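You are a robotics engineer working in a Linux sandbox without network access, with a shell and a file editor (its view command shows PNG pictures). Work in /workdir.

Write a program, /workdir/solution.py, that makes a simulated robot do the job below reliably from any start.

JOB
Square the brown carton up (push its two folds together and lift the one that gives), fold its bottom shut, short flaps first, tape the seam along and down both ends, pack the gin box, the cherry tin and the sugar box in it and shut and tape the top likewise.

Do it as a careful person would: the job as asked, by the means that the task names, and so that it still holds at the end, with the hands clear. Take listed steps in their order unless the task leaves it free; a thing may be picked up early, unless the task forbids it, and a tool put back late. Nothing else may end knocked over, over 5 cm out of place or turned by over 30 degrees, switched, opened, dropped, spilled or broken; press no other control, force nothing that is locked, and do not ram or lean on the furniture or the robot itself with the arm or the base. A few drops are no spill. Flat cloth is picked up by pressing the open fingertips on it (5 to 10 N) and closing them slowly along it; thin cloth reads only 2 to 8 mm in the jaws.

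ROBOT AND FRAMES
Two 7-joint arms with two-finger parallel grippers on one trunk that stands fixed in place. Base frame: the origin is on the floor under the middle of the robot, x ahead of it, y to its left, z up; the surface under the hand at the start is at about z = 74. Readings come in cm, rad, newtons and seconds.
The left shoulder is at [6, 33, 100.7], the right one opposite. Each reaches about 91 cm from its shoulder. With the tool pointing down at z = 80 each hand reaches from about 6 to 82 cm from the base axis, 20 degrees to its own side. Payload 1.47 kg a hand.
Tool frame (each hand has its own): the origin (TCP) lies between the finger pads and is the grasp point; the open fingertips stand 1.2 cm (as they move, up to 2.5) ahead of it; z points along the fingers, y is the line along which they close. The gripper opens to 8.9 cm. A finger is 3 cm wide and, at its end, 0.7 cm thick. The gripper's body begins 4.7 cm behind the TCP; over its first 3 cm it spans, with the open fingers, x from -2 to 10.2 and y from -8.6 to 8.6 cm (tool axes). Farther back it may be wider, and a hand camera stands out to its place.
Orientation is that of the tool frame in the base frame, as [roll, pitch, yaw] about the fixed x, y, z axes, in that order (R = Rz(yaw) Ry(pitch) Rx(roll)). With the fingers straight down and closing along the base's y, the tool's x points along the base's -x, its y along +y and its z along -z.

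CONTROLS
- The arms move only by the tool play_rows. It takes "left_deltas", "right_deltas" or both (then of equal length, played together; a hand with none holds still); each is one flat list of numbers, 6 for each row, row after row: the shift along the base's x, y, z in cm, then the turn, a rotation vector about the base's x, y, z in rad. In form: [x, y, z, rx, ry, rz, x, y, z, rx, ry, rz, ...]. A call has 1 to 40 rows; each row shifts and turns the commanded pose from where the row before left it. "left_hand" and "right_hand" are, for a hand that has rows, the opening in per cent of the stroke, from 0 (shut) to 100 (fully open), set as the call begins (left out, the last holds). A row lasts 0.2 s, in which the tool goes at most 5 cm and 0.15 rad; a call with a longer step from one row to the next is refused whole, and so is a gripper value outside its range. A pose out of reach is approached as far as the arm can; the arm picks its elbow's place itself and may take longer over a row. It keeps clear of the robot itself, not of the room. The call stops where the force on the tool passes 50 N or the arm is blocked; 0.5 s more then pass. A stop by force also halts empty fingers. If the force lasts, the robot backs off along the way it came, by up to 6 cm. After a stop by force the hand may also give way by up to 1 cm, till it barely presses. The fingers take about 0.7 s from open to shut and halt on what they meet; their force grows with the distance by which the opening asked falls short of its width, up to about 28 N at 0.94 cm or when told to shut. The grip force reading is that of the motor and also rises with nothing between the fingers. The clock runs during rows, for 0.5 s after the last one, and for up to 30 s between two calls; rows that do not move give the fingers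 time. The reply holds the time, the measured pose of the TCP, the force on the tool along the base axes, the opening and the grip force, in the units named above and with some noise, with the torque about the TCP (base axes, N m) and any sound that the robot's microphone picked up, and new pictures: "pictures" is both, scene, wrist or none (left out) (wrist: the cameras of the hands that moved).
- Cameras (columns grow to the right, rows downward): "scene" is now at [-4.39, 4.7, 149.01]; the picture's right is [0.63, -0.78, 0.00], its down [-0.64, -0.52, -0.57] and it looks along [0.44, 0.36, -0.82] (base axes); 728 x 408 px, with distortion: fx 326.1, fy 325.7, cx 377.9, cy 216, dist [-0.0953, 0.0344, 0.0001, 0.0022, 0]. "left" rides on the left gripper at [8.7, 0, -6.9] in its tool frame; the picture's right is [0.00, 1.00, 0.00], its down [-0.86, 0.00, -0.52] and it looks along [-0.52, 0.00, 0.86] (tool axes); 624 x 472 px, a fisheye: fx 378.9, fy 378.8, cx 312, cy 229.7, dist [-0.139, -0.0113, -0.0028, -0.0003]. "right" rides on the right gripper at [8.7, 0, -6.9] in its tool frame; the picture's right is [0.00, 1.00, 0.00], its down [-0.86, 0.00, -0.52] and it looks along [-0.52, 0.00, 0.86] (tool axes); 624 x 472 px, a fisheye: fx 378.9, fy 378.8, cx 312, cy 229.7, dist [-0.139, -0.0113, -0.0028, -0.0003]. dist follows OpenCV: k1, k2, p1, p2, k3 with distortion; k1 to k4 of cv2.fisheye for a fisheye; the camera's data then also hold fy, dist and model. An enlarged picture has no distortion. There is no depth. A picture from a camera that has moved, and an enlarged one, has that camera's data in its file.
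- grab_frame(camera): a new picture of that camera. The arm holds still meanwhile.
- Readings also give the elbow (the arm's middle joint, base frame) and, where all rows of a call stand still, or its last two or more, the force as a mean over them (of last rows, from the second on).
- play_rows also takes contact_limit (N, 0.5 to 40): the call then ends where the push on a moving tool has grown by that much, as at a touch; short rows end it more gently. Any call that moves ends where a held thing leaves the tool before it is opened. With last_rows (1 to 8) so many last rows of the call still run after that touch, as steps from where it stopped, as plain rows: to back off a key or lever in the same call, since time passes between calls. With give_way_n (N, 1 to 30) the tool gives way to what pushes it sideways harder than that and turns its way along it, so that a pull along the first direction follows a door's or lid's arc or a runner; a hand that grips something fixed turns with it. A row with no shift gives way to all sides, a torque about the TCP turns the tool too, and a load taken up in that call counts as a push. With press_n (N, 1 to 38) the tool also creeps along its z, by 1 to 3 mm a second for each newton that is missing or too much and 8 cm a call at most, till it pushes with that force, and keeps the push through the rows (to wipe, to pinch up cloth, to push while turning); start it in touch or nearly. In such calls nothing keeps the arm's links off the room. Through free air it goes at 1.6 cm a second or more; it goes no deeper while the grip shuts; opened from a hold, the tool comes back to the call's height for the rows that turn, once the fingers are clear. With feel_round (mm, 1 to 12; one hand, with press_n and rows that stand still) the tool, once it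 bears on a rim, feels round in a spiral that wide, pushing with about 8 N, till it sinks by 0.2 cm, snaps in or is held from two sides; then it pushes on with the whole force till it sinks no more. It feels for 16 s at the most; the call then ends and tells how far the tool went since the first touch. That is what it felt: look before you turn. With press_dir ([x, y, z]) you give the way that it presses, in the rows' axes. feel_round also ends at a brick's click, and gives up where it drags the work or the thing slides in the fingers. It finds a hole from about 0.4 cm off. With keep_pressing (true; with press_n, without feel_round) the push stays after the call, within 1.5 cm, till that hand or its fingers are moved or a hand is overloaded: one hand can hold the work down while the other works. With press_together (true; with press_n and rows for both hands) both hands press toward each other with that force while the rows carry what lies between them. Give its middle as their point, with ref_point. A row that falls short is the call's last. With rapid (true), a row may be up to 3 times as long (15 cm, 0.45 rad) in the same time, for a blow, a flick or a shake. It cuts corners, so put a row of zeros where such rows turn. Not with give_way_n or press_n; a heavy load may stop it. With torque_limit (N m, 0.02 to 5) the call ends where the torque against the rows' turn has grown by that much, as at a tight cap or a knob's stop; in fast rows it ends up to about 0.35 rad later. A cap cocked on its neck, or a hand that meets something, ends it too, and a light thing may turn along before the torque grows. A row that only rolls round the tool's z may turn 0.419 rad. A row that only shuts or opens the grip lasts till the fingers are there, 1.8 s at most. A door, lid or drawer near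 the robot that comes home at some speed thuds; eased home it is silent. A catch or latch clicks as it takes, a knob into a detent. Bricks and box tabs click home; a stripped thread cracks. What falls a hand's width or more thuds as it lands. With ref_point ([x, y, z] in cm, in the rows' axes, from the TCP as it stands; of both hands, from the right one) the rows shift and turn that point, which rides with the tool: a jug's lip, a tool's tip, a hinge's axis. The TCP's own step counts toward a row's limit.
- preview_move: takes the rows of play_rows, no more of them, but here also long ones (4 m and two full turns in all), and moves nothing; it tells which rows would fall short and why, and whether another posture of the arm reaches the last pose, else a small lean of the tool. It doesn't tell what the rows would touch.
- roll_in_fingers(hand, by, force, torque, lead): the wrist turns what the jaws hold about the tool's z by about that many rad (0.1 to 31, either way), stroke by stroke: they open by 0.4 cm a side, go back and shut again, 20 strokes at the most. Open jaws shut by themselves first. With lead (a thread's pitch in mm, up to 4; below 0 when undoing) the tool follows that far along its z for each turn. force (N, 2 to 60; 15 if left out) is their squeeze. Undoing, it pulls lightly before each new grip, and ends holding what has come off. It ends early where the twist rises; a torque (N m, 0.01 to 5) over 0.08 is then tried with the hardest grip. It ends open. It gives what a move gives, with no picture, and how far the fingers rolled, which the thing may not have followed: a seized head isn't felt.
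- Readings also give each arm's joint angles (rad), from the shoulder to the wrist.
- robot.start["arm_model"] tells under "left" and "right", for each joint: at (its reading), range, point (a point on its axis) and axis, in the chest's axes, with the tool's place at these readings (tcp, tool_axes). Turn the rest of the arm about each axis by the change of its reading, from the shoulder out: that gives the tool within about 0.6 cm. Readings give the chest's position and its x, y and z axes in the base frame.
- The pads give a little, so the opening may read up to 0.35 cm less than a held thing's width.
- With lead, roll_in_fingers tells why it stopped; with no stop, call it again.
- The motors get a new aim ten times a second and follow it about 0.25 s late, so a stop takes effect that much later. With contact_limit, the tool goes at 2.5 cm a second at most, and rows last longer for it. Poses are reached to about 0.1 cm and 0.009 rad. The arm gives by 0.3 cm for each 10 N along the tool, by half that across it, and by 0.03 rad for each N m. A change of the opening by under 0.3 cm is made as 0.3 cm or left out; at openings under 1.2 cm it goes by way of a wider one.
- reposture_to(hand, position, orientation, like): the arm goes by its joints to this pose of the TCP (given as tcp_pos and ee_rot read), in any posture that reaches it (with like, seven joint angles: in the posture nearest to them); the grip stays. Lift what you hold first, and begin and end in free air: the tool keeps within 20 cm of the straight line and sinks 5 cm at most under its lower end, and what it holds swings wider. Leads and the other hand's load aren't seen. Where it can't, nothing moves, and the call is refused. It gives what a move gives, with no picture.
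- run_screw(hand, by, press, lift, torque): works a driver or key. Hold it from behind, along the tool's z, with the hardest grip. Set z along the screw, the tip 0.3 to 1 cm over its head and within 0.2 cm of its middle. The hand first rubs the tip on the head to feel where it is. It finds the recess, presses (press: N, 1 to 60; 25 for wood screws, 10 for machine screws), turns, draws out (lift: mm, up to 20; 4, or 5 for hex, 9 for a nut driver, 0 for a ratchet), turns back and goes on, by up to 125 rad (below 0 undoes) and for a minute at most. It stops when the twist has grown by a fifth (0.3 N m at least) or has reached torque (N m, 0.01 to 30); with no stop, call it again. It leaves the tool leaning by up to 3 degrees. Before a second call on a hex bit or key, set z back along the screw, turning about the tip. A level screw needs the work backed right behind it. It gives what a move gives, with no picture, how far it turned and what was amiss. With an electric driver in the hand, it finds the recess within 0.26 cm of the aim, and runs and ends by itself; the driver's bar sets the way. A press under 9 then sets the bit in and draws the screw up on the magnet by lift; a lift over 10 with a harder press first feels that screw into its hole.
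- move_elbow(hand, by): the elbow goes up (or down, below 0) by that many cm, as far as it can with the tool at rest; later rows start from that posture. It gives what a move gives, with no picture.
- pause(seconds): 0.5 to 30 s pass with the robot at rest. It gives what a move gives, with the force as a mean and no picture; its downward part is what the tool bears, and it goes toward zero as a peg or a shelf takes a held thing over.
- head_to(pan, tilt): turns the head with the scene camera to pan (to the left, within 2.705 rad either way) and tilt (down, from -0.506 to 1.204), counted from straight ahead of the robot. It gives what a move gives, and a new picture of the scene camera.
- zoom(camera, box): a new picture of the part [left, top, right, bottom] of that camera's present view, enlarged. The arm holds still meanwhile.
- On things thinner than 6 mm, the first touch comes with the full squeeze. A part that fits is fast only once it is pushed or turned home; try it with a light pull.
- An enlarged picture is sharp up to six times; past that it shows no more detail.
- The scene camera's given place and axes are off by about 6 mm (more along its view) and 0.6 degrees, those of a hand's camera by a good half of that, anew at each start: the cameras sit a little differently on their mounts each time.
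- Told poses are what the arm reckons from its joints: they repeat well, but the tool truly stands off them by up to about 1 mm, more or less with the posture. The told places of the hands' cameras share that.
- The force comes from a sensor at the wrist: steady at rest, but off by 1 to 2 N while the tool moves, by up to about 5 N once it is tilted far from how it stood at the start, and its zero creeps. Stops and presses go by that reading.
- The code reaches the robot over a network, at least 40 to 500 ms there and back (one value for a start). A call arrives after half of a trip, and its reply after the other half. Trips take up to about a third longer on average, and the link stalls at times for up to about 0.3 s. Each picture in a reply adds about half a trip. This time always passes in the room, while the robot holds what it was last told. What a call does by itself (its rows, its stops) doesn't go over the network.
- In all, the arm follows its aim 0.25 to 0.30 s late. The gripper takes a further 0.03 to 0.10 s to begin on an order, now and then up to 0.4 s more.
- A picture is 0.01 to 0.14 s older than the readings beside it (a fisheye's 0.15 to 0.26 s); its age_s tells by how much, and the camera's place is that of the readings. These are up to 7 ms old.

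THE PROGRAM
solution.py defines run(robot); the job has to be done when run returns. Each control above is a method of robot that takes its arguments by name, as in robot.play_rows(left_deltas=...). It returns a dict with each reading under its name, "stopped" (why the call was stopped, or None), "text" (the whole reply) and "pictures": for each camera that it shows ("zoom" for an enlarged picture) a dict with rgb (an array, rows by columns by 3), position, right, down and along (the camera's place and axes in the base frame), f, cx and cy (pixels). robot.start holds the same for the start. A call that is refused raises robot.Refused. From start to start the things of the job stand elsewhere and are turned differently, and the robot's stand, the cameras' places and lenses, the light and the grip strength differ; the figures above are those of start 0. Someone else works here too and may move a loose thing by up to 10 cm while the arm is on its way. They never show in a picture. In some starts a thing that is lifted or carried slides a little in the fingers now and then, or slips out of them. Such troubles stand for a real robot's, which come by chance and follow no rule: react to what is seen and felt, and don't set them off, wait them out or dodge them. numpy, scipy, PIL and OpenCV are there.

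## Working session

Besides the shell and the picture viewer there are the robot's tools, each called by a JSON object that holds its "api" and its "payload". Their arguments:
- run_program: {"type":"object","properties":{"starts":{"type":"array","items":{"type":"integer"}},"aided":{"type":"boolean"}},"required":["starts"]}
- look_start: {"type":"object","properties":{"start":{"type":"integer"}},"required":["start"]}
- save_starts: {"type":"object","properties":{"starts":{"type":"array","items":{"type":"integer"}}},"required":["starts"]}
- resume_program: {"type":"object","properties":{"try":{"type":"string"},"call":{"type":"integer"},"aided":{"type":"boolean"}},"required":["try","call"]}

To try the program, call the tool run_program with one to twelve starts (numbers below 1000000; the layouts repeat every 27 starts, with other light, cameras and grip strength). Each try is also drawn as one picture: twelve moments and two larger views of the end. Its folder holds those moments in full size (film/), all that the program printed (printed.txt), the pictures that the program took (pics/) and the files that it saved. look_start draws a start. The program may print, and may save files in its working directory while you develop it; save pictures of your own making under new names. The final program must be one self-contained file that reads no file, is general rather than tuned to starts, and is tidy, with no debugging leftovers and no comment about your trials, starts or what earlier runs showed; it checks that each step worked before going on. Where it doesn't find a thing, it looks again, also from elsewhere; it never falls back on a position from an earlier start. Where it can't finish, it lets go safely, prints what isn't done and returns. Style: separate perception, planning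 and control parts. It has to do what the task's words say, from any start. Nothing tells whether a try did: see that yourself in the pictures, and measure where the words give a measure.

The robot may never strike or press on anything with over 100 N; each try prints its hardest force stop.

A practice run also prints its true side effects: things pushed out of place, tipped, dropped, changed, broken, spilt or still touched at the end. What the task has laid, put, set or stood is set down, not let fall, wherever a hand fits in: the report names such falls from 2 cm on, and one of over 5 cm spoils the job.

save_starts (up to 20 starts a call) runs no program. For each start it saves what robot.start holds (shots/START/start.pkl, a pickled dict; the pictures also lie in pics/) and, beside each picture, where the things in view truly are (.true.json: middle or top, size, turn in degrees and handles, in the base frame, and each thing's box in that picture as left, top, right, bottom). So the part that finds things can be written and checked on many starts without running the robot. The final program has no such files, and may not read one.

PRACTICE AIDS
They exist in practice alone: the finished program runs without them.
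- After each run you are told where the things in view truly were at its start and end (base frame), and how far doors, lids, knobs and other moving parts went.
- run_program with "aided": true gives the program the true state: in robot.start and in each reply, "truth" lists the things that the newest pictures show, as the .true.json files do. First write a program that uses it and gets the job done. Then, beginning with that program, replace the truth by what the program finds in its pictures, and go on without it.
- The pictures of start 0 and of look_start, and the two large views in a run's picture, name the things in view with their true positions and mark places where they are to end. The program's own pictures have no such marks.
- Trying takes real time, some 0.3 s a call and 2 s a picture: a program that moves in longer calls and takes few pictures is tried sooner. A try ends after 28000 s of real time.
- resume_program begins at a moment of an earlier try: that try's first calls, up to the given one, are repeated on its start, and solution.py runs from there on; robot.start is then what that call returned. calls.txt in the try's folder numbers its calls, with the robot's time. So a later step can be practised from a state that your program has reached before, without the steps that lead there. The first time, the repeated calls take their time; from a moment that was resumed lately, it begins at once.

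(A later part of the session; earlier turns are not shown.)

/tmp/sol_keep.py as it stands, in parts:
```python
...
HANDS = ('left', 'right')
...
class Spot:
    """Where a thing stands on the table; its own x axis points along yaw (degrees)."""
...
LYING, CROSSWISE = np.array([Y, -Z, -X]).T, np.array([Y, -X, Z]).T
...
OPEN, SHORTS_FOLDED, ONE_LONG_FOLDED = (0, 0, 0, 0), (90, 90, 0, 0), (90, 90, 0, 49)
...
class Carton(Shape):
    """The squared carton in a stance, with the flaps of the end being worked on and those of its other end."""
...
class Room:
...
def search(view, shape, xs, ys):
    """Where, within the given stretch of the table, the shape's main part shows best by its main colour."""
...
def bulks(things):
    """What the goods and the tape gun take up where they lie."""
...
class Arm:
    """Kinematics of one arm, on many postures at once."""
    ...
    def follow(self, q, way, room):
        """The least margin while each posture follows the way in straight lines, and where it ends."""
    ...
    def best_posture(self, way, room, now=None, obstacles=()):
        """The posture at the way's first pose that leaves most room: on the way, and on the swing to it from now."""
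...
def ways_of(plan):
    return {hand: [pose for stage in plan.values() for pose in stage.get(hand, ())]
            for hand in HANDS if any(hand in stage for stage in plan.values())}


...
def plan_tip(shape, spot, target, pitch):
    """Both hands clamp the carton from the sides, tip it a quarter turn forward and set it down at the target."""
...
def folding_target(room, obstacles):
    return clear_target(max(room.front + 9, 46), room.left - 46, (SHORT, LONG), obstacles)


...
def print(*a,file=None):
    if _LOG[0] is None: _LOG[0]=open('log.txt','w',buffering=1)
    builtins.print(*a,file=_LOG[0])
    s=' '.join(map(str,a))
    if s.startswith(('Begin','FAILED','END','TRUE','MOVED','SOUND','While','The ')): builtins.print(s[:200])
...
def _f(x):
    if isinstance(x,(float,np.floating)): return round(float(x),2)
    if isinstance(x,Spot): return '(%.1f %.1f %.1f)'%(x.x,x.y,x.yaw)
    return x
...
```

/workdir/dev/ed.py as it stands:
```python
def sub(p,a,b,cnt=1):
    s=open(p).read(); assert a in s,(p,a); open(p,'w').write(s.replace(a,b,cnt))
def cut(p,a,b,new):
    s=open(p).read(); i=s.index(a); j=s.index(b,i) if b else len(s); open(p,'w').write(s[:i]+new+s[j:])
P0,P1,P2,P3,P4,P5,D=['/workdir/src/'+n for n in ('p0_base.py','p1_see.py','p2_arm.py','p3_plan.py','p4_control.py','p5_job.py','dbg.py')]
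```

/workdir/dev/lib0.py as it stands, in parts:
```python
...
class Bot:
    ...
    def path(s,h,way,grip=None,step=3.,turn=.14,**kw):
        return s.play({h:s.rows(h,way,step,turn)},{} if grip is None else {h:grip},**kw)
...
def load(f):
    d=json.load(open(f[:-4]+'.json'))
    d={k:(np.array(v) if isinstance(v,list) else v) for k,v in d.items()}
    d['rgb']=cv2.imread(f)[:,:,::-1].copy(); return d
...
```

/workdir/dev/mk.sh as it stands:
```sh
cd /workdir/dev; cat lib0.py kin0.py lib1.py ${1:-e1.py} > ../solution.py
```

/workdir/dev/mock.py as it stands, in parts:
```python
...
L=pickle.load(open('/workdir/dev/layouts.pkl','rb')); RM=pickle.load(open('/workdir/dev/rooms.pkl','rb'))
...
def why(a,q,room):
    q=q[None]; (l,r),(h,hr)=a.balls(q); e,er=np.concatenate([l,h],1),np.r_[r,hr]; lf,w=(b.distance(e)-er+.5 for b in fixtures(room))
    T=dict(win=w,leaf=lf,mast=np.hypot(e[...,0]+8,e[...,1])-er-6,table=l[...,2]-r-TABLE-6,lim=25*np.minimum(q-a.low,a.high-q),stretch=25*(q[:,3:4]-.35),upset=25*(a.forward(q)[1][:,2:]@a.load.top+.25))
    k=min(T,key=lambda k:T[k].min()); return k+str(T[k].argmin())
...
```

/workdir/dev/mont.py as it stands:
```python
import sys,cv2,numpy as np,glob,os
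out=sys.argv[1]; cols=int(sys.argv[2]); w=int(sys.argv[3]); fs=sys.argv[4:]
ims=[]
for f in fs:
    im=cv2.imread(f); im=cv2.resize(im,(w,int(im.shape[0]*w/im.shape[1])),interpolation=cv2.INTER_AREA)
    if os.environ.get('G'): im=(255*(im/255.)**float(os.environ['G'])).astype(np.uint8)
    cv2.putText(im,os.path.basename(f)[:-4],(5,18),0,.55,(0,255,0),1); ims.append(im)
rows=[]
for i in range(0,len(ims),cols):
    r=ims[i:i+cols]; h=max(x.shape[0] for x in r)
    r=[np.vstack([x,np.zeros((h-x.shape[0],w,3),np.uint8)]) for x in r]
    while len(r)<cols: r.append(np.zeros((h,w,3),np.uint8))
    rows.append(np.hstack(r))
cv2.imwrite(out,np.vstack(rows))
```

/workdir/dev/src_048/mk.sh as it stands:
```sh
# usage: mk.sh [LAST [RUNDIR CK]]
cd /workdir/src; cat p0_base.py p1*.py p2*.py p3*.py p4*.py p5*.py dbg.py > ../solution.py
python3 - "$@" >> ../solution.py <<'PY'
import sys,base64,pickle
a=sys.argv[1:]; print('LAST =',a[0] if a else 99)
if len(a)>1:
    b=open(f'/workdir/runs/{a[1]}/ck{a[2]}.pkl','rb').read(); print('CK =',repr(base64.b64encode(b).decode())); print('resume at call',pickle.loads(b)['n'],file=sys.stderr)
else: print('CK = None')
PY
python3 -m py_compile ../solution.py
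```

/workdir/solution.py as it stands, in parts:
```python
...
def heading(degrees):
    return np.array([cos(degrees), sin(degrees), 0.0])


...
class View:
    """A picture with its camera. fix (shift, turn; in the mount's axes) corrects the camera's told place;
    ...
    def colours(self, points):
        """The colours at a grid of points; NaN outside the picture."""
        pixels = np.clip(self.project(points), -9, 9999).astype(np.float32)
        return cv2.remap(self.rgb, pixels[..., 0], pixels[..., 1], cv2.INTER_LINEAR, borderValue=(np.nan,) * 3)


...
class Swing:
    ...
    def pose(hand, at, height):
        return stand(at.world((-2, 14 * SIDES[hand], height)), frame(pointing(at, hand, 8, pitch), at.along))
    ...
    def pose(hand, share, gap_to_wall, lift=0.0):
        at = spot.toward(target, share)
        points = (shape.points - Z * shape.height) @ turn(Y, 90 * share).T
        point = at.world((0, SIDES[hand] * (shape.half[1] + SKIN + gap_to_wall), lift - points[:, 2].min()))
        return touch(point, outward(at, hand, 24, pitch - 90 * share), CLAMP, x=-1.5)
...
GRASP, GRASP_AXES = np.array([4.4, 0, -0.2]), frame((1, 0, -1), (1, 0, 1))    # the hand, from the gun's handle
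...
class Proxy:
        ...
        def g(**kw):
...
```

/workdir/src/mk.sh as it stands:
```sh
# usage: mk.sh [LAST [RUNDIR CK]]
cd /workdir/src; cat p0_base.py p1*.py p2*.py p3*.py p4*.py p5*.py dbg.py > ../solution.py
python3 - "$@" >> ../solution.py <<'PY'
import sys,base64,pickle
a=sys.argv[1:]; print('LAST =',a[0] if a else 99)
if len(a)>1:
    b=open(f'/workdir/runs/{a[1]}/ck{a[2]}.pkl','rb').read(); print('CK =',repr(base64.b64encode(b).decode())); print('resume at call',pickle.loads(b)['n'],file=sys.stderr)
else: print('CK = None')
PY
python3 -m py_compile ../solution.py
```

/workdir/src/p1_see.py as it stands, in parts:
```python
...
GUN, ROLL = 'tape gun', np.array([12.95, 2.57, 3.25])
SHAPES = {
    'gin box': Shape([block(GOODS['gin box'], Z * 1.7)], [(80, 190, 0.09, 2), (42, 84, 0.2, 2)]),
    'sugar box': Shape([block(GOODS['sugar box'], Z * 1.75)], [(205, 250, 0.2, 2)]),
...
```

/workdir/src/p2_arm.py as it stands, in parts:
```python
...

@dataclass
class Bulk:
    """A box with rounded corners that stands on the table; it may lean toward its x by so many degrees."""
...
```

```bash
cd /workdir; for d in runs/052_* runs/055_*; do echo $d; grep -h 'slip h' $d/log.txt | sed 's/  slip h //; s/about //g' | tr '\n' ';' | cut -c1-330; echo; done; python3 dev/mont.py /tmp/a.png 2 624 runs/055_start11/pics/154_right.png runs/055_start11/pics/445_right.png; cat dev/mock.py; cat dev/mockall.sh
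```

```text
runs/052_start1
[ 0.03  0.12 -0.17] v -0.9 w -0.7;[ 0.02 -0.04 -0.16] v -0.7 w 0.4;[ 0.09  0.1  -0.06] v -1.4 w -0.6;[ 0.01  0.09 -0.1 ] v -1.2 w -0.4;[ 0.04 -0.02 -0.08] v -0.7 w -0.1;[ 0.03 -0.07 -0.1 ] v -0.3 w 0.7;[ 0.11  0.1  -0.11] v -0.6 w -0.9;[ 0.13  0.07 -0.13] v -0.6 w -0.5;

runs/052_start19
[ 0.02 -0.03 -0.1 ] v -1.1 w 0.2;[ 0.12  0.01 -0.13] v -0.7 w 0.1;[ 0.07  0.04 -0.06] v -1.3 w 0.2;[ 0.01 -0.07 -0.18] v -0.1 w 0.8;[ 0.02  0.15 -0.26] v 0.1 w -0.9;[ 0.12  0.08 -0.08] v -1.4 w -0.4;[ 0.05  0.04 -0.06] v -1.1 w -0.1;[ 0.16  0.11 -0.06] v -0.5 w -0.4;[ 0.09  0.1  -0.12] v -0.5 w -0.4;[ 0.08 -0.02 -0.1 ] v -0.8 w 

runs/052_start22
[ 0.13 -0.08 -0.14] v -0.7 w 0.5;[ 0.14 -0.12 -0.12] v -0.6 w 0.9;[ 0.18  0.04 -0.05] v -0.9 w -0.8;[ 0.2   0.15 -0.09] v -1.3 w 0.1;[ 0.14 -0.03 -0.15] v -0.8 w -0.3;[ 0.12  0.12 -0.05] v -0.4 w -0.5;[-0.03 -0.   -0.14] v -0.8 w -0.1;[ 0.09  0.07 -0.08] v -0.4 w 0.0;[ 0.08  0.   -0.14] v -0.6 w -0.1;[ 0.16  0.13 -0.13] v -0.4 w

runs/052_start8
[ 0.05 -0.06 -0.03] v -1.3 w -0.0;[ 0.1  -0.08 -0.11] v -0.4 w 0.6;[ 0.08  0.1  -0.01] v -0.9 w -0.9;[ 0.12  0.05 -0.1 ] v -1.4 w -0.2;[ 0.09 -0.01 -0.08] v -0.7 w 0.3;[ 0.04  0.03 -0.06] v -1.0 w -0.1;[ 0.07 -0.04 -0.05] v -1.1 w 0.3;[ 0.1  -0.05 -0.09] v -0.9 w 0.9;[ 0.13  0.1  -0.11] v -1.0 w -0.8;[ 0.19  0.02 -0.07] v -0.9 w

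runs/055_start0
[ 0.17  0.05 -0.08] v -0.8 w -0.5;[ 0.21 -0.02 -0.12] v -0.7 w 0.3;[ 0.2   0.16 -0.17] v -0.3 w -1.0;[ 0.24  0.07 -0.08] v -0.8 w -0.1;

runs/055_start11
[ 0.05  0.07 -0.05] v -0.7 w -0.4;[ 0.08 -0.01 -0.09] v -0.3 w 0.3;[ 0.04  0.05 -0.09] v -0.6 w -0.9;[ 0.1  -0.07 -0.11] v -0.5 w -0.5;[ 0.1   0.06 -1.34] v -12.5 w -0.5;[ 0.14  0.01 -1.43] v -12.3 w 0.7;

runs/055_start15
[ 0.05  0.01 -0.08] v -1.0 w 0.0;[ 0.06 -0.06 -0.18] v -0.4 w 0.8;[ 0.07 -0.03 -0.14] v -0.5 w -0.1;[-0.05  0.09 -0.24] v -1.0 w -0.2;[ 0.13 -0.03 -0.18] v -0.9 w 0.3;[ 0.08 -0.11 -0.13] v -0.8 w 0.8;[ 0.06  0.03 -0.09] v -1.1 w -0.5;[ 0.65  0.04 -0.01] v -0.7 w -0.5;

runs/055_start2
[0.11 0.13 0.01] v -0.8 w -0.2;[ 0.07  0.02 -0.06] v -0.4 w 0.8;[ 0.13  0.18 -0.18] v 0.2 w -0.8;[ 0.24 -0.08 -0.02] v -0.7 w -0.1;

runs/055_start25
[ 0.14 -0.07 -0.12] v -1.1 w 0.2;[ 0.08 -0.11 -0.19] v -0.0 w 0.4;[ 0.11  0.13 -0.13] v -0.3 w -0.9;[ 0.1   0.02 -0.1 ] v -0.9 w 0.1;[-0.01  0.07 -0.1 ] v -0.9 w -0.6;[ 0.04 -0.03 -0.12] v -0.7 w 0.3;[ 0.11  0.13 -0.13] v -0.3 w -0.8;[ 0.06  0.09 -0.1 ] v -1.2 w 0.1;

runs/055_start5

runs/055_start6
[ 0.04 -0.04 -0.04] v -0.9 w 0.1;[ 0.04  0.02 -0.01] v -0.5 w 0.2;[ 0.13  0.16 -0.14] v -0.4 w -0.9;[ 0.06  0.02 -0.11] v -0.9 w -0.4;[ 0.04 -0.01  0.02] v -0.7 w 0.0;[ 0.03  0.02 -0.04] v -0.7 w 0.4;[ 0.1   0.19 -0.05] v -0.8 w -1.0;[ 0.1   0.08 -0.14] v -1.0 w -0.4;

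runs/055_start7
[-0.01  0.03 -0.22] v -0.4 w -0.4;[ 0.06 -0.11 -0.2 ] v -0.7 w 0.5;[ 0.12  0.07 -0.07] v -1.2 w -0.5;[ 0.1   0.13 -0.1 ] v -0.5 w -0.5;[-0.03  0.01 -0.17] v -0.7 w -0.2;[-0.01 -0.12 -0.15] v -0.5 w 0.7;[ 0.01  0.1  -0.12] v -0.8 w -0.8;[ 0.06  0.1  -0.11] v -1.0 w -0.4;

import sys,pickle,time,inspect,traceback,builtins
sys.path.insert(0,'/workdir')
import solution as S
from solution import *
print=builtins.print
L=pickle.load(open('/workdir/dev/layouts.pkl','rb')); RM=pickle.load(open('/workdir/dev/rooms.pkl','rb'))
V='-v' in sys.argv
for n in 'rivals log show truth slip goods check check_all in_hand troubled swung rolled'.split(): setattr(S,n,(lambda *a,**k:None))
if V: S.log=lambda *a: print('    ',*[S._f(x) for x in a])
S.print=lambda *a: print('   !',*a)
def why(a,q,room):
    q=q[None]; (l,r),(h,hr)=a.balls(q); e,er=np.concatenate([l,h],1),np.r_[r,hr]; lf,w=(b.distance(e)-er+.5 for b in fixtures(room))
    T=dict(win=w,leaf=lf,mast=np.hypot(e[...,0]+8,e[...,1])-er-6,table=l[...,2]-r-TABLE-6,lim=25*np.minimum(q-a.low,a.high-q),stretch=25*(q[:,3:4]-.35),upset=25*(a.forward(q)[1][:,2:]@a.load.top+.25))
    k=min(T,key=lambda k:T[k].min()); return k+str(T[k].argmin())
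class Mock:
    class Refused(Exception): pass
    def __init__(s,st):
        s.start=st; s.arms={h:Arm(st,h) for h in HANDS}; s.q={h:np.array(st[h+'_joint angles'],float) for h in HANDS}
        s.cmd={h:s.fk(h) for h in HANDS}; s.t=0; s.reset(); s.w=dict(left=8.9,right=8.9)
    def reset(s): s.m={}; s.why={}
    def low(s,k,v): s.m[k]=min(s.m.get(k,99),float(v))
    def fk(s,h): p,R,_,_=s.arms[h].forward(s.q[h][None]); return p[0],R[0]
    def note(s,h):
        a=s.arms[h]; m=a.margin(s.q[h][None],s.job.room)[0]
        if m<s.m.get(h[0],99): s.why[h[0]]=why(a,s.q[h],s.job.room)+'/'+inspect.stack()[1].function[:4]
        s.low(h[0],m)
        B={k:s.arms[k].balls(s.q[k][None]) for k in HANDS}
        c={k:np.vstack([g[0][0] for g in B[k]]) for k in HANDS}; r={k:np.concatenate([g[1] for g in B[k]]) for k in HANDS}
        D=np.linalg.norm(c['left'][:,None]-c['right'][None],axis=-1)-r['left'][:,None]-r['right'][None]
        if D.min()+2<s.m.get('arms',99): s.why['arms']='%d-%d/'%np.unravel_index(D.argmin(),D.shape)+inspect.stack()[1].function[:4]
        s.low('arms',D.min()+2)
        j=s.job; T={n:p for n,p in j.things.items() if n not in j.hands.held.values() and n not in s.busy}
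        P=hand_points(s.fk(h),s.w[h]); s.low('things',clearance(P,bulks(T))+1)
        s.low('fix',clearance(P,fixtures(j.room)))
        if any(f.function in('drag','pick','take_gun','put_gun_back') and 'self' in f.frame.f_locals and f.frame.f_locals['self'] is j for f in inspect.stack(0)[:8]): s.low('carton',clearance(P,j.obstacles()[1:])+.5)
        if j.hands.held.get(h)==GUN:
            p,R=s.fk(h); G=p+(np.vstack([SHAPES[GUN].points-Z*2.9,block((3,3,5.5),ROLLER)])-GRASP)@(R@GRASP_AXES.T).T
            s.low('gunfix',clearance(G,fixtures(j.room)))
    def reply(s):
        o=dict(stopped=None,text='heard: rip snap' if s.snap else 'heard: rip',time_s=s.t)
        for h in HANDS:
            p,R=s.fk(h); o[h+'_tcp_pos']=p; o[h+'_ee_rot']=Rotation.from_matrix(R).as_euler('xyz'); o[h+'_joint angles']=s.q[h]; o[h+'_gripper_width']=s.w[h]
        return o
    snap=False; busy=()
    def play_rows(s,**k):
        for h in HANDS:
            if h+'_hand' in k: s.w[h]=k[h+'_hand']*.089
            if s.job.hands.held[h] and h+'_hand' not in k: s.w[h]=GRIPS[s.job.hands.held[h]]
        rows={h:np.reshape(k[h+'_deltas'],(-1,6)) for h in HANDS if h+'_deltas' in k}
        for i in range(len(next(iter(rows.values())))):
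            d=0.2
            for h,r in rows.items():
                assert np.linalg.norm(r[i,:3])<=5 and np.linalg.norm(r[i,3:])<=.15
                s.cmd[h]=s.cmd[h][0]+r[i,:3],Rotation.from_rotvec(r[i,3:]).as_matrix()@s.cmd[h][1]
                q,short=s.arms[h].solve(s.cmd[h],s.q[h][None],4); s.low('jump',1.5-np.abs(q[0]-s.q[h]).max()*2); s.q[h]=q[0]; s.low('short'+h[0],1.3-short[0]); s.note(h)
                if 'contact_limit' in k: d=max(d,np.linalg.norm(r[i,:3])/2.5)
            s.t+=d
        s.t+=.8; s.snap=s.job.hands.held.get('right')==GUN and 32<np.degrees(np.arcsin((s.cmd['right'][1]@GRASP_AXES.T)[2,1]))<40 and s.cmd['right'][0][2]<TABLE+s.job.shape.top+12
        return s.reply()
    def reposture_to(s,hand,position,orientation,like):
        s.cmd[hand]=np.array(position),Rotation.from_euler('xyz',orientation).as_matrix(); q0=s.q[hand]; q1=np.array(like)
        if s.job.hands.held[hand]==GUN and '-g' in sys.argv: print('   gun',q0.round(1),q1.round(1))
        for f in np.linspace(0,1,12): s.q[hand]=q0+(q1-q0)*f; s.note(hand)
        s.t+=3.5; return s.reply()
    def preview_move(s,right_deltas):
        way=[s.cmd['right']]
        for r in np.reshape(right_deltas,(-1,6)): way.append((way[-1][0]+r[:3],Rotation.from_rotvec(r[3:]).as_matrix()@way[-1][1]))
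        m=s.arms['right'].follow(s.q['right'][None],way,s.job.room)[0][0]
        if m<-3: print('   gun swings')
        return dict(text='every row is in reach' if m>=-3 else '')
    def pause(s,seconds): s.t+=seconds; return s.reply()
def trial(n):
    st=pickle.load(open(f'/workdir/shots/{n}/start.pkl','rb')); r=Mock(st); job=r.job=Job(r); h=job.hands
    T=L[n][1]; f=T['flat carton']
    def survey():
        job.park(); h.room=Room(RM[n][0],RM[n][1],Spot(*RM[n][2])); job.things={k:Spot(**v) for k,v in T.items() if k!='flat carton'}; job.spot=Spot(f['x'],f['y'],f['yaw']+90)
        for hand,names in (('left',GOODS),('right',[GUN])):
            for side in (90,-90): job.swing(hand,[look_pose([middle_of(k,job.things[k]) for k in names],job.room,side,job.obstacles())])
            job.park(hand)
    job.survey=survey
    def confirm(a,t): job.shape,job.spot=a,t
    job.confirm=confirm; job.find_carton=job.look_round=lambda:None; job.check_tape=lambda:job.park()
    def sight(hand,name): r.busy=(name,); return True
    job.sight=sight; S.share_seen=lambda *a:1; job.eyes.wrist=lambda h:None
    h.forces=lambda:dict.fromkeys(HANDS,np.zeros(3)); h.force=lambda k:np.array([0,20*SIDES[k],20.])
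    def press(hands,way,force,reach,zero=None): h.move({k:[shifted(h.aim[k],way*.5)] for k in hands}); return dict.fromkeys(hands,.5)
    h.press=press; Roller.adjust=lambda s,m:(s.run([m]),True)[1]
    def grip(hand,w):
        h.move({hand:[h.aim[hand]]},grip={hand:w},rest=4); fr=inspect.stack()[1]
        r.w[hand]=h.reply[hand+'_gripper_width']=w=w if w else {'turn':.36,'take_gun':2.2}.get(fr.function) or GRIPS[fr.frame.f_locals['name']]; return w
    h.grip=grip; h.heard=lambda s: s=='rip' or np.degrees(np.arcsin((h.aim['right'][1]@GRASP_AXES.T)[2,1]))<40
    od=job.drag
    def drag(name,t): print('   drag',name,S._f(job.things[name]),S._f(t)); od(name,t)
    job.drag=drag
    t0=time.time(); print('start',n,'front %.0f left %.0f back %.0f'%(RM[n][0],RM[n][1],Room(0,0,Spot(*RM[n][2])).back))
    for k,step in enumerate(s for _,part in job.steps() for s in part):
        name=getattr(step,'__name__',None) or step.func.__name__+' '+step.args[0]; r.reset(); t1=time.time()
        if 'gun' not in name: r.busy=()
        if V: print('  ==',k,name)
        try: step()
        except Trouble as e: print('  ',k,name,'TROUBLE',e); break
        bad=' '.join('%s=%.1f %s'%(a,b,r.why.get(a,'')) for a,b in r.m.items() if b<(0.5 if a in('l','r','jump') else 1) and not(k==0 and b>-.5))
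        if bad or V: print('  ',k,name,S._f(job.spot),bad,*(['cpu %.0f'%(time.time()-t1)] if V else []))
    print('   sim %.0f cpu %.0f'%(r.t,time.time()-t0),flush=True)
for a in sys.argv[1:]:
    if a[0]!='-': trial(int(a))
cd /workdir; export OMP_NUM_THREADS=1; (python3 dev/mock.py $(seq 0 13) > /tmp/m0.txt 2>&1 &  python3 dev/mock.py $(seq 14 26) > /tmp/m1.txt 2>&1; wait); cat /tmp/m0.txt /tmp/m1.txt | grep -v "^   sim" | sed -E 's/ front.*//' | cut -c1-140 | awk '/^start/{printf "\n%s:",$2;next}{$1=$1;printf " [%s]",$0}'
```

View /tmp/a.png

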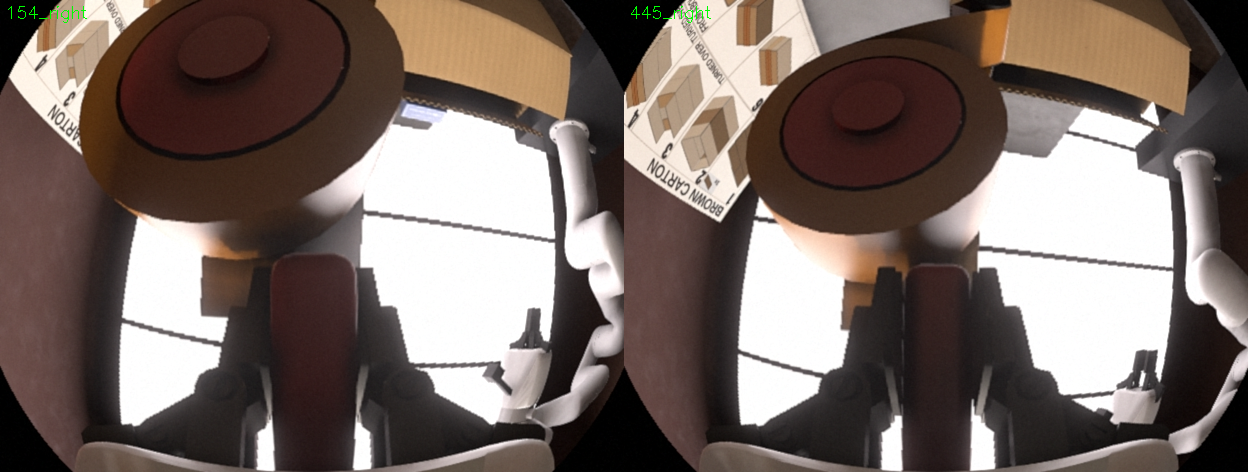

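```bash
cd /workdir; grep -n -B7 -A9 'Beginning' runs/055_start15/log.txt | cut -c1-220; grep -h ' roll ' runs/055_start{6,7,15,25}/log.txt runs/052_*/log.txt | python3 -c "
import sys,re,numpy as np
E=[[float(v) for v in re.search(r'err \[(.*?)\]',l)[1].split()] for l in sys.stdin]
print(np.min(E,0),np.max(E,0))"; cat runs/055_start11/pics/154_right.json | head -c 700
```

```text
183-bent t 698.4 | l [52.48, 1.17, 87.52] F[2.1, -1.4, 6.0] w0.0 | r [23.0, -32.99, 116.0] F[0.4, -0.4, -0.2] w0.0
184-  #  bB=90 bT=47 bW=91 fB=90 fT=88 lB=90 lT=90 lW=89 rB=90 rT=90 rW=89 | ([61.1, 6.2, 79.2], -10.0, 90)
185-== 18 tape call 347 t 704.9
186-carton (59.6 -1.6 -10.0) -> (59.4 -1.8 -10.9) q0.94 h0.00 k0.99 
187-sight tape gun (67.5 -26.5 -1.3) (67.6 -26.5 -1.4) 0.84
188-STOP stopped in row 2 (right hand): the force on the tool changed by as much as was asked; the commanded pose now lies on the row's line, as far along as the tool got
189-at t 719.8 | l [23.03, 31.96, 116.02] F[-0.7, 0.4, 0.7] w0.0 | r [72.03, -26.62, 79.97] F[0.6, 0.3, -0.3] w5.52
190:Beginning a step anew: something is in the way of a hand.
191-Traceback (most recent call last):
192-  File "solution.py", line 1713, in take_gun
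193-    hands.ease(plan['down'], 5, slack=1.0)
194-    ~~~~~~~~~~^^^^^^^^^^^^^^^^^^^^^^^^^^^^
195-  File "solution.py", line 1226, in ease
196-    raise Trouble('something is in the way of a hand')
197-<run_path>.Trouble: something is in the way of a hand
198-
199-TROUBLE t 719.8 | l [23.03, 31.96, 116.02] F[-0.7, 0.4, 0.7] w0.0 | r [72.03, -26.62, 79.97] F[0.6, 0.3, -0.3] w5.52
[-0.39 -0.08 -0.27] [0.59 0.1  0.23]
{"position": [61.61, -19.52, 117.23], "right": [-0.9919, -0.0246, -0.125], "down": [-0.1273, 0.2335, 0.964], "along": [0.0054, 0.9721, -0.2347], "f": 378.9, "cx": 312.0, "cy": 229.7, "fy": 378.8, "dist": [-0.139, -0.0113, -0.0028, -0.0003], "model": "fisheye", "age_s": 0.209}
```

```bash
cd /workdir; cat > /tmp/t5.py <<'E'
import sys,pickle; sys.argv=['x']
exec(open('/workdir/dev/mock.py').read())
n=5
st=pickle.load(open(f'/workdir/shots/{n}/start.pkl','rb')); room=Room(RM[n][0],RM[n][1],Spot(*RM[n][2])); print(room, Arm(st,'left').low, Arm(st,'left').high)
ck=pickle.load(open('/workdir/runs/055_start5/ck1.pkl','rb')); print(ck['spot'],ck['room'],ck['things'])
room=Room(ck['room'][0],ck['room'][1],Spot(*ck['room'][2]))
spot=Spot(*ck['spot']); shape=Carton(LYING,OPEN,OPEN); things={k:Spot(*v) for k,v in ck['things'].items()}
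target=folding_target(room,bulks(things)); print(target)
for pitch in (42,50,60,70,78):
  for h in HANDS:
    a=Arm(st,h); way=ways_of(plan_tip(shape,spot,target,pitch))[h]
    m,_,q=a.best_posture(way,room); o=[]
    qq=q[None]
    for u,v in zip(way,way[1:]):
        w,qq=a.follow(qq,[u,v],room); o.append('%.0f%s'%(w[0],why(a,qq[0],room)) if w[0]<3 else '.')
    print(pitch,h,round(m,1),q.round(1),*o)
E
python3 /tmp/t5.py
```

```text
Room(front=38.75, left=47.75, leaflet=Spot(x=np.float64(88.0), y=np.float64(13.75), yaw=-1)) [-3.05 -2.02 -3.05 -0.05 -3.05 -1.66 -3.05] [3.05 2.06 3.05 3.16 3.05 3.11 3.05]
(np.float64(49.39290994007734), np.float64(3.0825210785371886), np.float64(14.98611211147297)) (38.25, 46.25, (np.float64(86.75), np.float64(12.25), -1)) {'gin box': (np.float64(66.46939334468797), np.float64(32.41589250596623), np.float64(-89.29004162415198)), 'sugar box': (np.float64(50.56730708383982), np.float64(38.939273395722324), np.float64(-62.14960906285)), 'cherry tin': (np.float64(50.77732771667556), np.float64(28.610456057377), np.float64(-0.01685412803711467)), 'tape gun': (np.float64(57.26813436795497), np.float64(-24.480292249956918), np.float64(-17.531471970100704))}
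Spot(x=47.25, y=0.25, yaw=0)
42 left -2.5 [ 0.4 -0.6  0.1  3.   0.7 -0.1  1.5] -3lim3 . . -0win0 -2win0 -2win0 -2win0 -1win0 2win0 . . . . . .
42 right 6.5 [ 1.6 -0.5 -1.3  2.6  0.   0.   1.3] . . . . . . . . . . . . . . .
50 left -3.3 [ 0.7 -0.5 -0.1  3.   0.7 -0.5  1.4] -3lim3 . . 3win0 -2win0 -3win0 -3win0 -3win0 -1win0 2win0 . . . . .
50 right 6.0 [ 1.7 -0.6 -1.4  2.7 -0.1 -0.2  1.3] . . . . . . . . . . . . . . .
60 left -2.5 [ 0.9 -0.3 -0.3  3.1  0.5 -0.9  1.5] -1table5 1table5 1table5 . 1win0 -2win0 -2win0 -2win0 -2win0 0win0 . . . . .
60 right 3.3 [ 0.1 -0.1  0.1  2.5  2.1  0.5 -0.6] . . . . . . . . . . . . . . .
70 left -2.9 [ 1.   0.1 -0.5  3.1  0.4 -1.3  1.7] -3table5 -3table5 -3table5 -1lim3 . -1win0 -2win0 -2win0 -2win0 -1win0 1win0 . . . .
70 right 3.3 [ 0.2 -0.1  0.1  2.6  2.4  0.7 -0.9] . . . . . . . . . . . . . . .
78 left -6.1 [ 1.3  0.4 -0.8  3.1  0.3 -1.5  2. ] -6table5 -6table5 -6table5 -5table5 2lim3 1win0 -3win0 -3win0 0win0 1win0 2win0 2win0 . . 2win0
78 right 1.9 [ 0.2 -0.1 -0.   2.6  2.5  0.9 -1.1] 2table10 2table10 2table10 . . . 3lim3 . . . . . . . .
```

```bash
cd /workdir; cat > /tmp/t5.py <<'E'
import sys,pickle; sys.argv=['x']
exec(open('/workdir/dev/mock.py').read())
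st=pickle.load(open(f'/workdir/shots/5/start.pkl','rb'))
ck=pickle.load(open('/workdir/runs/055_start5/ck1.pkl','rb'))
room=Room(ck['room'][0],ck['room'][1],Spot(*ck['room'][2]))
shape=Carton(LYING,OPEN,OPEN); a=Arm(st,'left')
for spot in (Spot(49.4,3,15),Spot(49.4,3,0),Spot(49.4,3,-12),Spot(53,3,15),Spot(57,3,15),Spot(49.4,-2,15),Spot(45,3,0),Spot(42,3,0)):
  for target in (Spot(47.25,.25,0),Spot(52,-3,0)):
    print(S._f(spot),S._f(target),*['%5.1f'%a.best_posture(ways_of(plan_tip(shape,spot,target,p))['left'],room)[0] for p in (18,26,34,42,50,60,70)],flush=True)
a=Arm(st,'right');spot=Spot(49.4,3,15);target=Spot(47.25,.25,0)
print('right',*['%5.1f'%a.best_posture(ways_of(plan_tip(shape,spot,target,p))['right'],room)[0] for p in (18,26,34,42,50,60,70)],flush=True)
print([ (n,RM[n][0],RM[n][1],round(L[n][1]['flat carton']['x']),round(L[n][1]['flat carton']['y']),round(L[n][1]['flat carton']['yaw']+90)) for n in range(27) if RM[n][1]<50])
E
OMP_NUM_THREADS=1 python3 /tmp/t5.py
```

```text
(49.4 3.0 15.0) (47.2 0.2 0.0)   3.7   0.7  -2.4  -2.4  -3.2  -2.5  -2.9
(49.4 3.0 15.0) (52.0 -3.0 0.0) -20.8   0.7   2.6  -1.0  -3.2  -2.1  -2.9
(49.4 3.0 0.0) (47.2 0.2 0.0)   5.0   5.1   4.5   4.1   0.8   0.5   1.5
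(49.4 3.0 0.0) (52.0 -3.0 0.0) -21.2   5.1   4.6   4.7   0.0   0.6   1.4
(49.4 3.0 -12.0) (47.2 0.2 0.0)   4.6   1.2   5.9   5.8   5.6   1.0   1.3
(49.4 3.0 -12.0) (52.0 -3.0 0.0) -21.0   1.8   5.9   5.8   5.6   1.6   1.3
(53.0 3.0 15.0) (47.2 0.2 0.0)   5.5   3.0   2.2  -0.4  -4.3  -1.2  -2.8
(53.0 3.0 15.0) (52.0 -3.0 0.0) -21.2   3.0   2.2  -0.4  -2.6  -1.2  -2.8
(57.0 3.0 15.0) (47.2 0.2 0.0)   6.4   5.2   4.5   3.4  -5.6  -9.7  -2.8
(57.0 3.0 15.0) (52.0 -3.0 0.0) -21.2   4.3   4.6   3.5  -0.1 -20.4  -3.3
(49.4 -2.0 15.0) (47.2 0.2 0.0)   3.8   2.3   0.5  -1.2  -0.4  -3.6  -2.9
(49.4 -2.0 15.0) (52.0 -3.0 0.0) -20.8   2.3   0.9  -0.4   0.2  -2.0  -2.9
(45.0 3.0 0.0) (47.2 0.2 0.0)   5.5   3.9   2.2   2.1  -0.3   1.0   0.0
(45.0 3.0 0.0) (52.0 -3.0 0.0) -21.0   4.2   2.2   2.1   1.4   1.2   0.0
(42.0 3.0 0.0) (47.2 0.2 0.0)   3.2   3.1   0.7  -0.1  -0.0   0.6 -21.9
(42.0 3.0 0.0) (52.0 -3.0 0.0) -20.9   3.1   1.3   0.8   0.5   0.7 -21.9
right   6.5   5.2   6.5   6.5   6.1   3.4   3.3
[(2, 38.0, 46.75, 57, 2, -7), (5, 38.75, 47.75, 54, 0, 14), (6, 31.5, 45.25, 54, 4, 31), (7, 41.75, 46.5, 62, 3, 1), (8, 48.25, 47.0, 63, 2, 15), (9, 43.0, 48.0, 64, 2, -9), (19, 43.5, 45.0, 66, 1, 1), (22, 42.25, 47.25, 62, 0, -21)]
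```

```bash
cd /workdir; cat > /tmp/hub.py <<'E'
import sys,json,glob; sys.path.insert(0,'/workdir')
from solution import *
from PIL import Image
import builtins; print=builtins.print
def load(p):
    d=json.load(open(p[:-4]+'.json')); d['rgb']=np.array(Image.open(p).convert('RGB')); return d
CAM=np.array([[0,1,0],[-.86,0,-.52],[-.52,0,.86]]).T; CAM[:,1:]/=np.linalg.norm(CAM[:,1])
def toolpose(d):
    A=np.array([d[k] for k in('right','down','along')]).T; R=A@CAM.T; return np.array(d['position'])-R@(8.7,0,-6.9),R
def contrast(v,pose,c,r):
    ring=np.array([[c+heading(a)*rr for a in range(0,360,10)] for rr in (r-.35,r+.35)])
    col=v.colours(pose[0]+(ring-GRASP)@GRASP_AXES@pose[1].T); g=col[...,1]/col[...,0]
    return np.nansum(np.clip(g[1]-g[0],-.15,.15))/36
if __name__=='__main__':
  for p in sys.argv[1:]:
    d=load(p); v=View(d); pose=toolpose(d)
    f=lambda x:-contrast(v,pose,np.array([x[0],x[1],5.65-2.9]),x[2])
    x=min(([a,b,r] for a in np.arange(12,14,.2) for b in np.arange(1.6,3.6,.2) for r in np.arange(3,4.6,.2)),key=f)
    x=optimize.minimize(f,x,method='Nelder-Mead').x; print(p,x,f(x))
E
python3 /tmp/hub.py runs/055_start11/pics/154_right.png; for s in 6 7 15 25; do ls runs/055_start$s/pics | grep 'right.png' | tr '\n' ' '; echo; done
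```

```text
runs/055_start11/pics/154_right.png [13.01  2.6   3.42] -0.11773899
000_right.png 019_right.png 023_right.png 133_right.png 150_right.png 183_right.png 198_right.png 211_right.png 222_right.png 380_right.png 396_right.png 428_right.png 438_right.png 450_right.png 459_right.png 
000_right.png 019_right.png 023_right.png 133_right.png 151_right.png 183_right.png 198_right.png 211_right.png 221_right.png 399_right.png 416_right.png 449_right.png 462_right.png 475_right.png 485_right.png 
000_right.png 019_right.png 023_right.png 138_right.png 154_right.png 189_right.png 202_right.png 214_right.png 223_right.png 394_right.png 405_right.png 420_right.png 454_right.png 466_right.png 478_right.png 488_right.png 
000_right.png 019_right.png 023_right.png 115_right.png 132_right.png 169_right.png 186_right.png 198_right.png 209_right.png 417_right.png 434_right.png 465_right.png 477_right.png 490_right.png 500_right.png 
```

```bash
cd /workdir; cat > /tmp/e.py <<'E'
exec(open('/workdir/dev/ed.py').read())
sub(P1,'''@dataclass
class Room:''','''def gun_slide(view, handle, axes):
    """How far (cm) the tape gun has slid in the fingers, by the rim of its red hub; handle and axes are as grasped."""
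    rims = np.array([[HUB + heading(angle) * (HUB_RADIUS + off) for angle in range(0, 360, 10)] for off in (-0.35, 0.35)])

    def contrast(slide):
        colours = view.colours(handle + (rims + slide) @ axes.T)
        inside, outside = colours[..., 1] / (colours[..., 0] + 1)
        return np.nansum(np.clip(outside - inside, -0.15, 0.15))
    slides = [np.array([x, 0, z]) for x in np.arange(-3, 3.1, 0.25) for z in np.arange(-5, 2.1, 0.25)]
    return max(slides, key=contrast)


@dataclass
class Room:''')
sub(P1,'''SHAPES = {
''','''HUB, HUB_RADIUS = np.array([12.95, 2.57, 2.75]), 3.4    # the top of the roll's hub, from the handle's middle
SHAPES = {
''')
E
python3 /tmp/e.py; sh src/mk.sh; cat > /tmp/hub2.py <<'E'
exec(open('/tmp/hub.py').read().split("if __name__")[0])
for r in sorted(glob.glob('runs/05[25]_*')):
    o=[]
    for p in sorted(glob.glob(r+'/pics/*_right.png')):
        d=load(p); pose=toolpose(d); A=pose[1]@GRASP_AXES.T
        if A[2,0]>-.5 or int(p.split('/')[-1][:3])<30 or A[2,2]>.5: continue
        s=gun_slide(View(d),pose[0]-A@GRASP,A); o.append('%.1f,%.1f'%(s[0],s[2]))
    print(r,*o)
E
python3 /tmp/hub2.py
```

```text
runs/052_start1 -0.2,-1.2 -0.8,-0.8 -0.8,-0.8 -0.5,-0.8 -0.8,-0.5 -0.5,-0.8
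runs/052_start19 -2.0,2.0 -2.0,2.0 -0.2,0.8 -0.2,0.5 0.2,0.0 -2.0,2.0 -0.2,0.8 -0.2,0.5
runs/052_start22 -0.2,0.5 -0.5,0.5 -0.2,0.5 -0.5,0.5 -0.5,0.5 -0.2,0.5 -0.2,0.2
runs/052_start8 -0.2,0.8 -0.2,0.8 -0.5,1.0 -0.2,0.8 -0.2,0.8 -0.2,0.8 -0.2,0.8
runs/055_start0 -0.5,-0.2 -0.5,-0.2 -0.5,-0.2
runs/055_start11 -0.2,0.2 -0.5,0.5 -0.2,0.2 0.2,-4.0 0.5,-4.2
runs/055_start15 0.2,-0.8 0.0,-0.8 0.0,-0.5 0.2,-0.8 0.0,-0.8 0.5,-1.0
runs/055_start2 -0.5,-0.8 -0.5,-0.8 -0.5,-0.5
runs/055_start25 -0.8,0.8 -0.8,0.8 -0.8,0.8 -0.5,0.5 -0.8,0.5 -0.8,0.8
runs/055_start5
runs/055_start6 0.2,-0.2 -0.2,0.2 -0.2,0.2 0.0,0.0 0.0,0.0 0.0,0.0
runs/055_start7 -0.2,0.2 -0.2,0.2 -0.2,0.2 -0.2,0.2 -0.2,0.2 -0.5,0.5
```

```bash
cd /workdir; ls runs/052_start19/pics | grep 'right.png' | tr '\n' ' '; python3 dev/mont.py /tmp/a.png 4 400 $(ls runs/052_start19/pics/*_right.png | sed -n '4,11p')
```

```text
000_right.png 019_right.png 023_right.png 139_right.png 157_right.png 201_right.png 216_right.png 239_right.png 242_right.png 260_right.png 292_right.png 308_right.png 321_right.png 331_right.png 501_right.png 519_right.png 558_right.png 572_right.png 589_right.png 618_right.png 632_right.png 644_right.png 655_right.png 
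```

View /tmp/a.png

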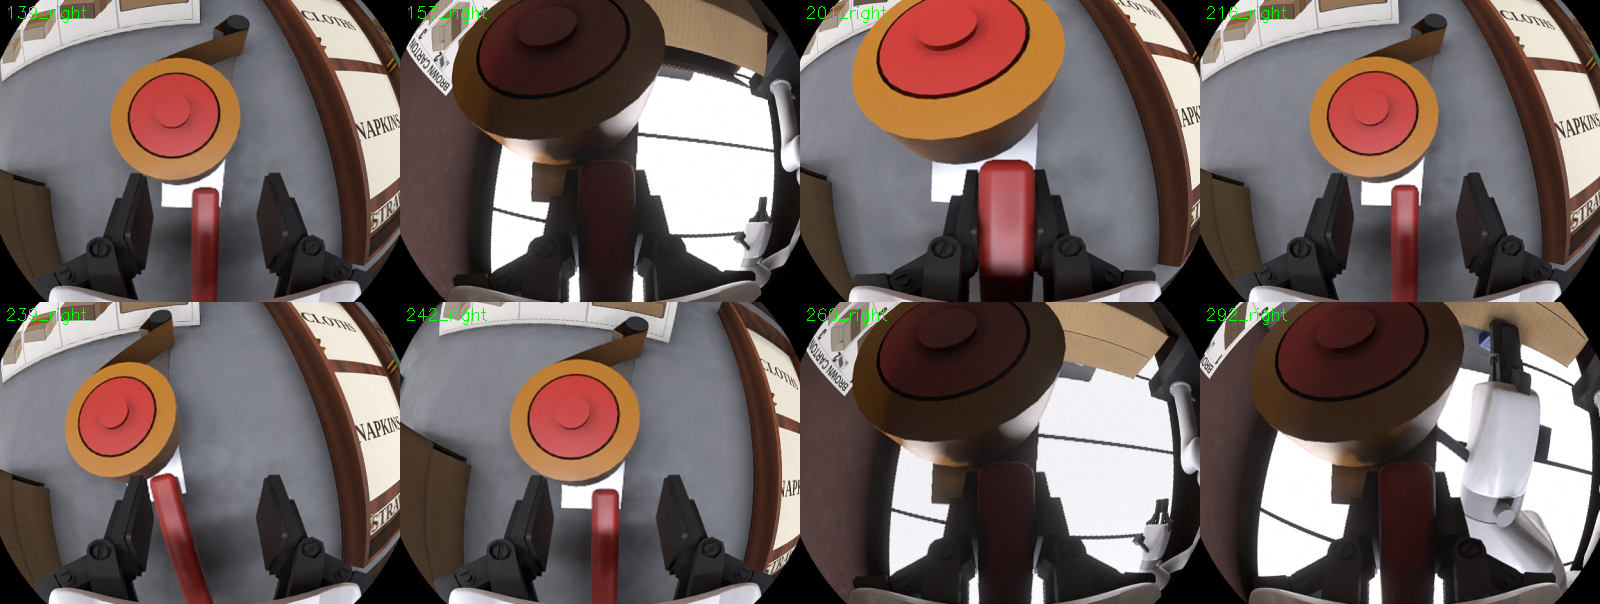

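```bash
cd /workdir; cat > /tmp/e.py <<'E'
exec(open('/workdir/dev/ed.py').read())
cut(P1,'def gun_slide','@dataclass\nclass Room:','''def hub_offset(view, handle, axes):
    """How far off (cm) the red hub in the tape roll is seen, if the gun in the hand has this handle place and axes."""
    rims = np.array([[HUB + heading(angle) * (HUB_RADIUS + off) for angle in range(0, 360, 10)]
                     for off in (-0.9, -0.3, 0.3, 0.9)])

    def contrast(offset):
        red, green, blue = np.moveaxis(view.colours(handle + (rims + offset) @ axes.T), -1, 0)
        yellow = (green - blue) / (red + 5)
        return np.nansum(yellow[2:] - yellow[:2])
    rough = max((np.array([x, 0, z]) for x in np.arange(-3, 3.1, 0.5) for z in np.arange(-5, 2.1, 0.5)), key=contrast)
    return optimize.minimize(lambda offset: -contrast(offset), rough, method='Nelder-Mead',
                             options=dict(initial_simplex=rough + 0.4 * np.eye(4, 3), xatol=0.02)).x


''')
E
python3 /tmp/e.py; sh src/mk.sh; grep -n -A3 'class Room' src/p1_see.py | head -5; cat > /tmp/hub2.py <<'E'
exec(open('/tmp/hub.py').read().split("if __name__")[0])
for r in sorted(glob.glob('runs/05[25]_*')):
    o=[]
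    for p in sorted(glob.glob(r+'/pics/*_right.png')):
        d=load(p); pose=toolpose(d); A=pose[1]@GRASP_AXES.T
        if int(p.split('/')[-1][:3])<30 or (A[2,2]>.5 and abs(pose[0][2]-82.7)>.5): continue
        s=hub_offset(View(d),pose[0]-A@GRASP,A); o.append(('T' if A[2,2]>.5 else '')+'%.1f,%.1f'%(s[0],s[2]))
    print(r[5:],*o)
E
python3 /tmp/hub2.py
```

```text
307:class Room:
308-    front: float     # x of the table's front edge
309-    left: float      # y of the table's left edge; the window stands just beyond it
310-    leaflet: Spot    # the middle of the foot of the leaflet, which stands at the back
052_start1 -0.9,-0.6 -0.6,-0.8 -0.6,-0.7 T-0.5,-0.9 -0.4,-0.9 -0.4,-0.8 -0.4,-0.9 T-0.6,-0.7
052_start19 -0.5,0.6 T-0.2,0.5 -0.5,0.6 -0.5,0.6 -0.6,0.9 T-0.3,0.4 -0.4,0.6 T-0.2,0.5 -0.2,0.5 -0.2,0.4 -0.2,0.5 T-0.3,0.6
052_start22 -0.5,0.5 -0.4,0.5 -0.2,-0.0 T-0.4,0.4 -0.6,0.3 T-0.4,0.5 -0.7,0.4 T-0.4,0.5 -0.7,0.5 T-0.3,0.4 -0.8,0.4
052_start8 -0.4,0.7 -0.5,0.8 -0.4,0.9 T-0.2,0.7 -0.4,0.6 T-0.3,0.8 -0.3,0.6 -0.4,0.7 -0.4,0.9 T-0.1,0.5
055_start0 -0.4,-0.3 -0.4,-0.3 -0.2,-0.4 T-0.1,-0.5
055_start11 -0.7,0.8 -0.6,0.5 -0.5,0.5 T-0.1,0.2 0.5,-4.5 0.4,-4.4
055_start15 -0.3,-0.5 0.1,-0.7 -0.1,-0.6 T0.0,-0.8 -0.2,-0.6 -0.1,-0.7 0.0,-0.7 T0.3,-0.5
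055_start2 -0.7,-0.7 -0.5,-0.8 -0.3,-0.7 T-0.3,-1.0
055_start25 -0.7,0.6 -0.6,0.4 -0.5,0.5 T-0.4,0.2 -0.6,0.3 -0.7,0.4 -0.3,0.4 T-0.4,0.4
055_start5
055_start6 -0.3,0.1 -0.0,0.0 -0.1,0.2 T0.1,0.1 0.1,0.0 -0.4,0.2 -0.1,0.1 T-0.1,0.2
055_start7 -0.6,0.5 -0.5,0.3 -0.2,0.4 T-0.1,0.3 -0.7,0.6 -0.4,0.4 -0.5,0.5 T-0.1,0.3
```

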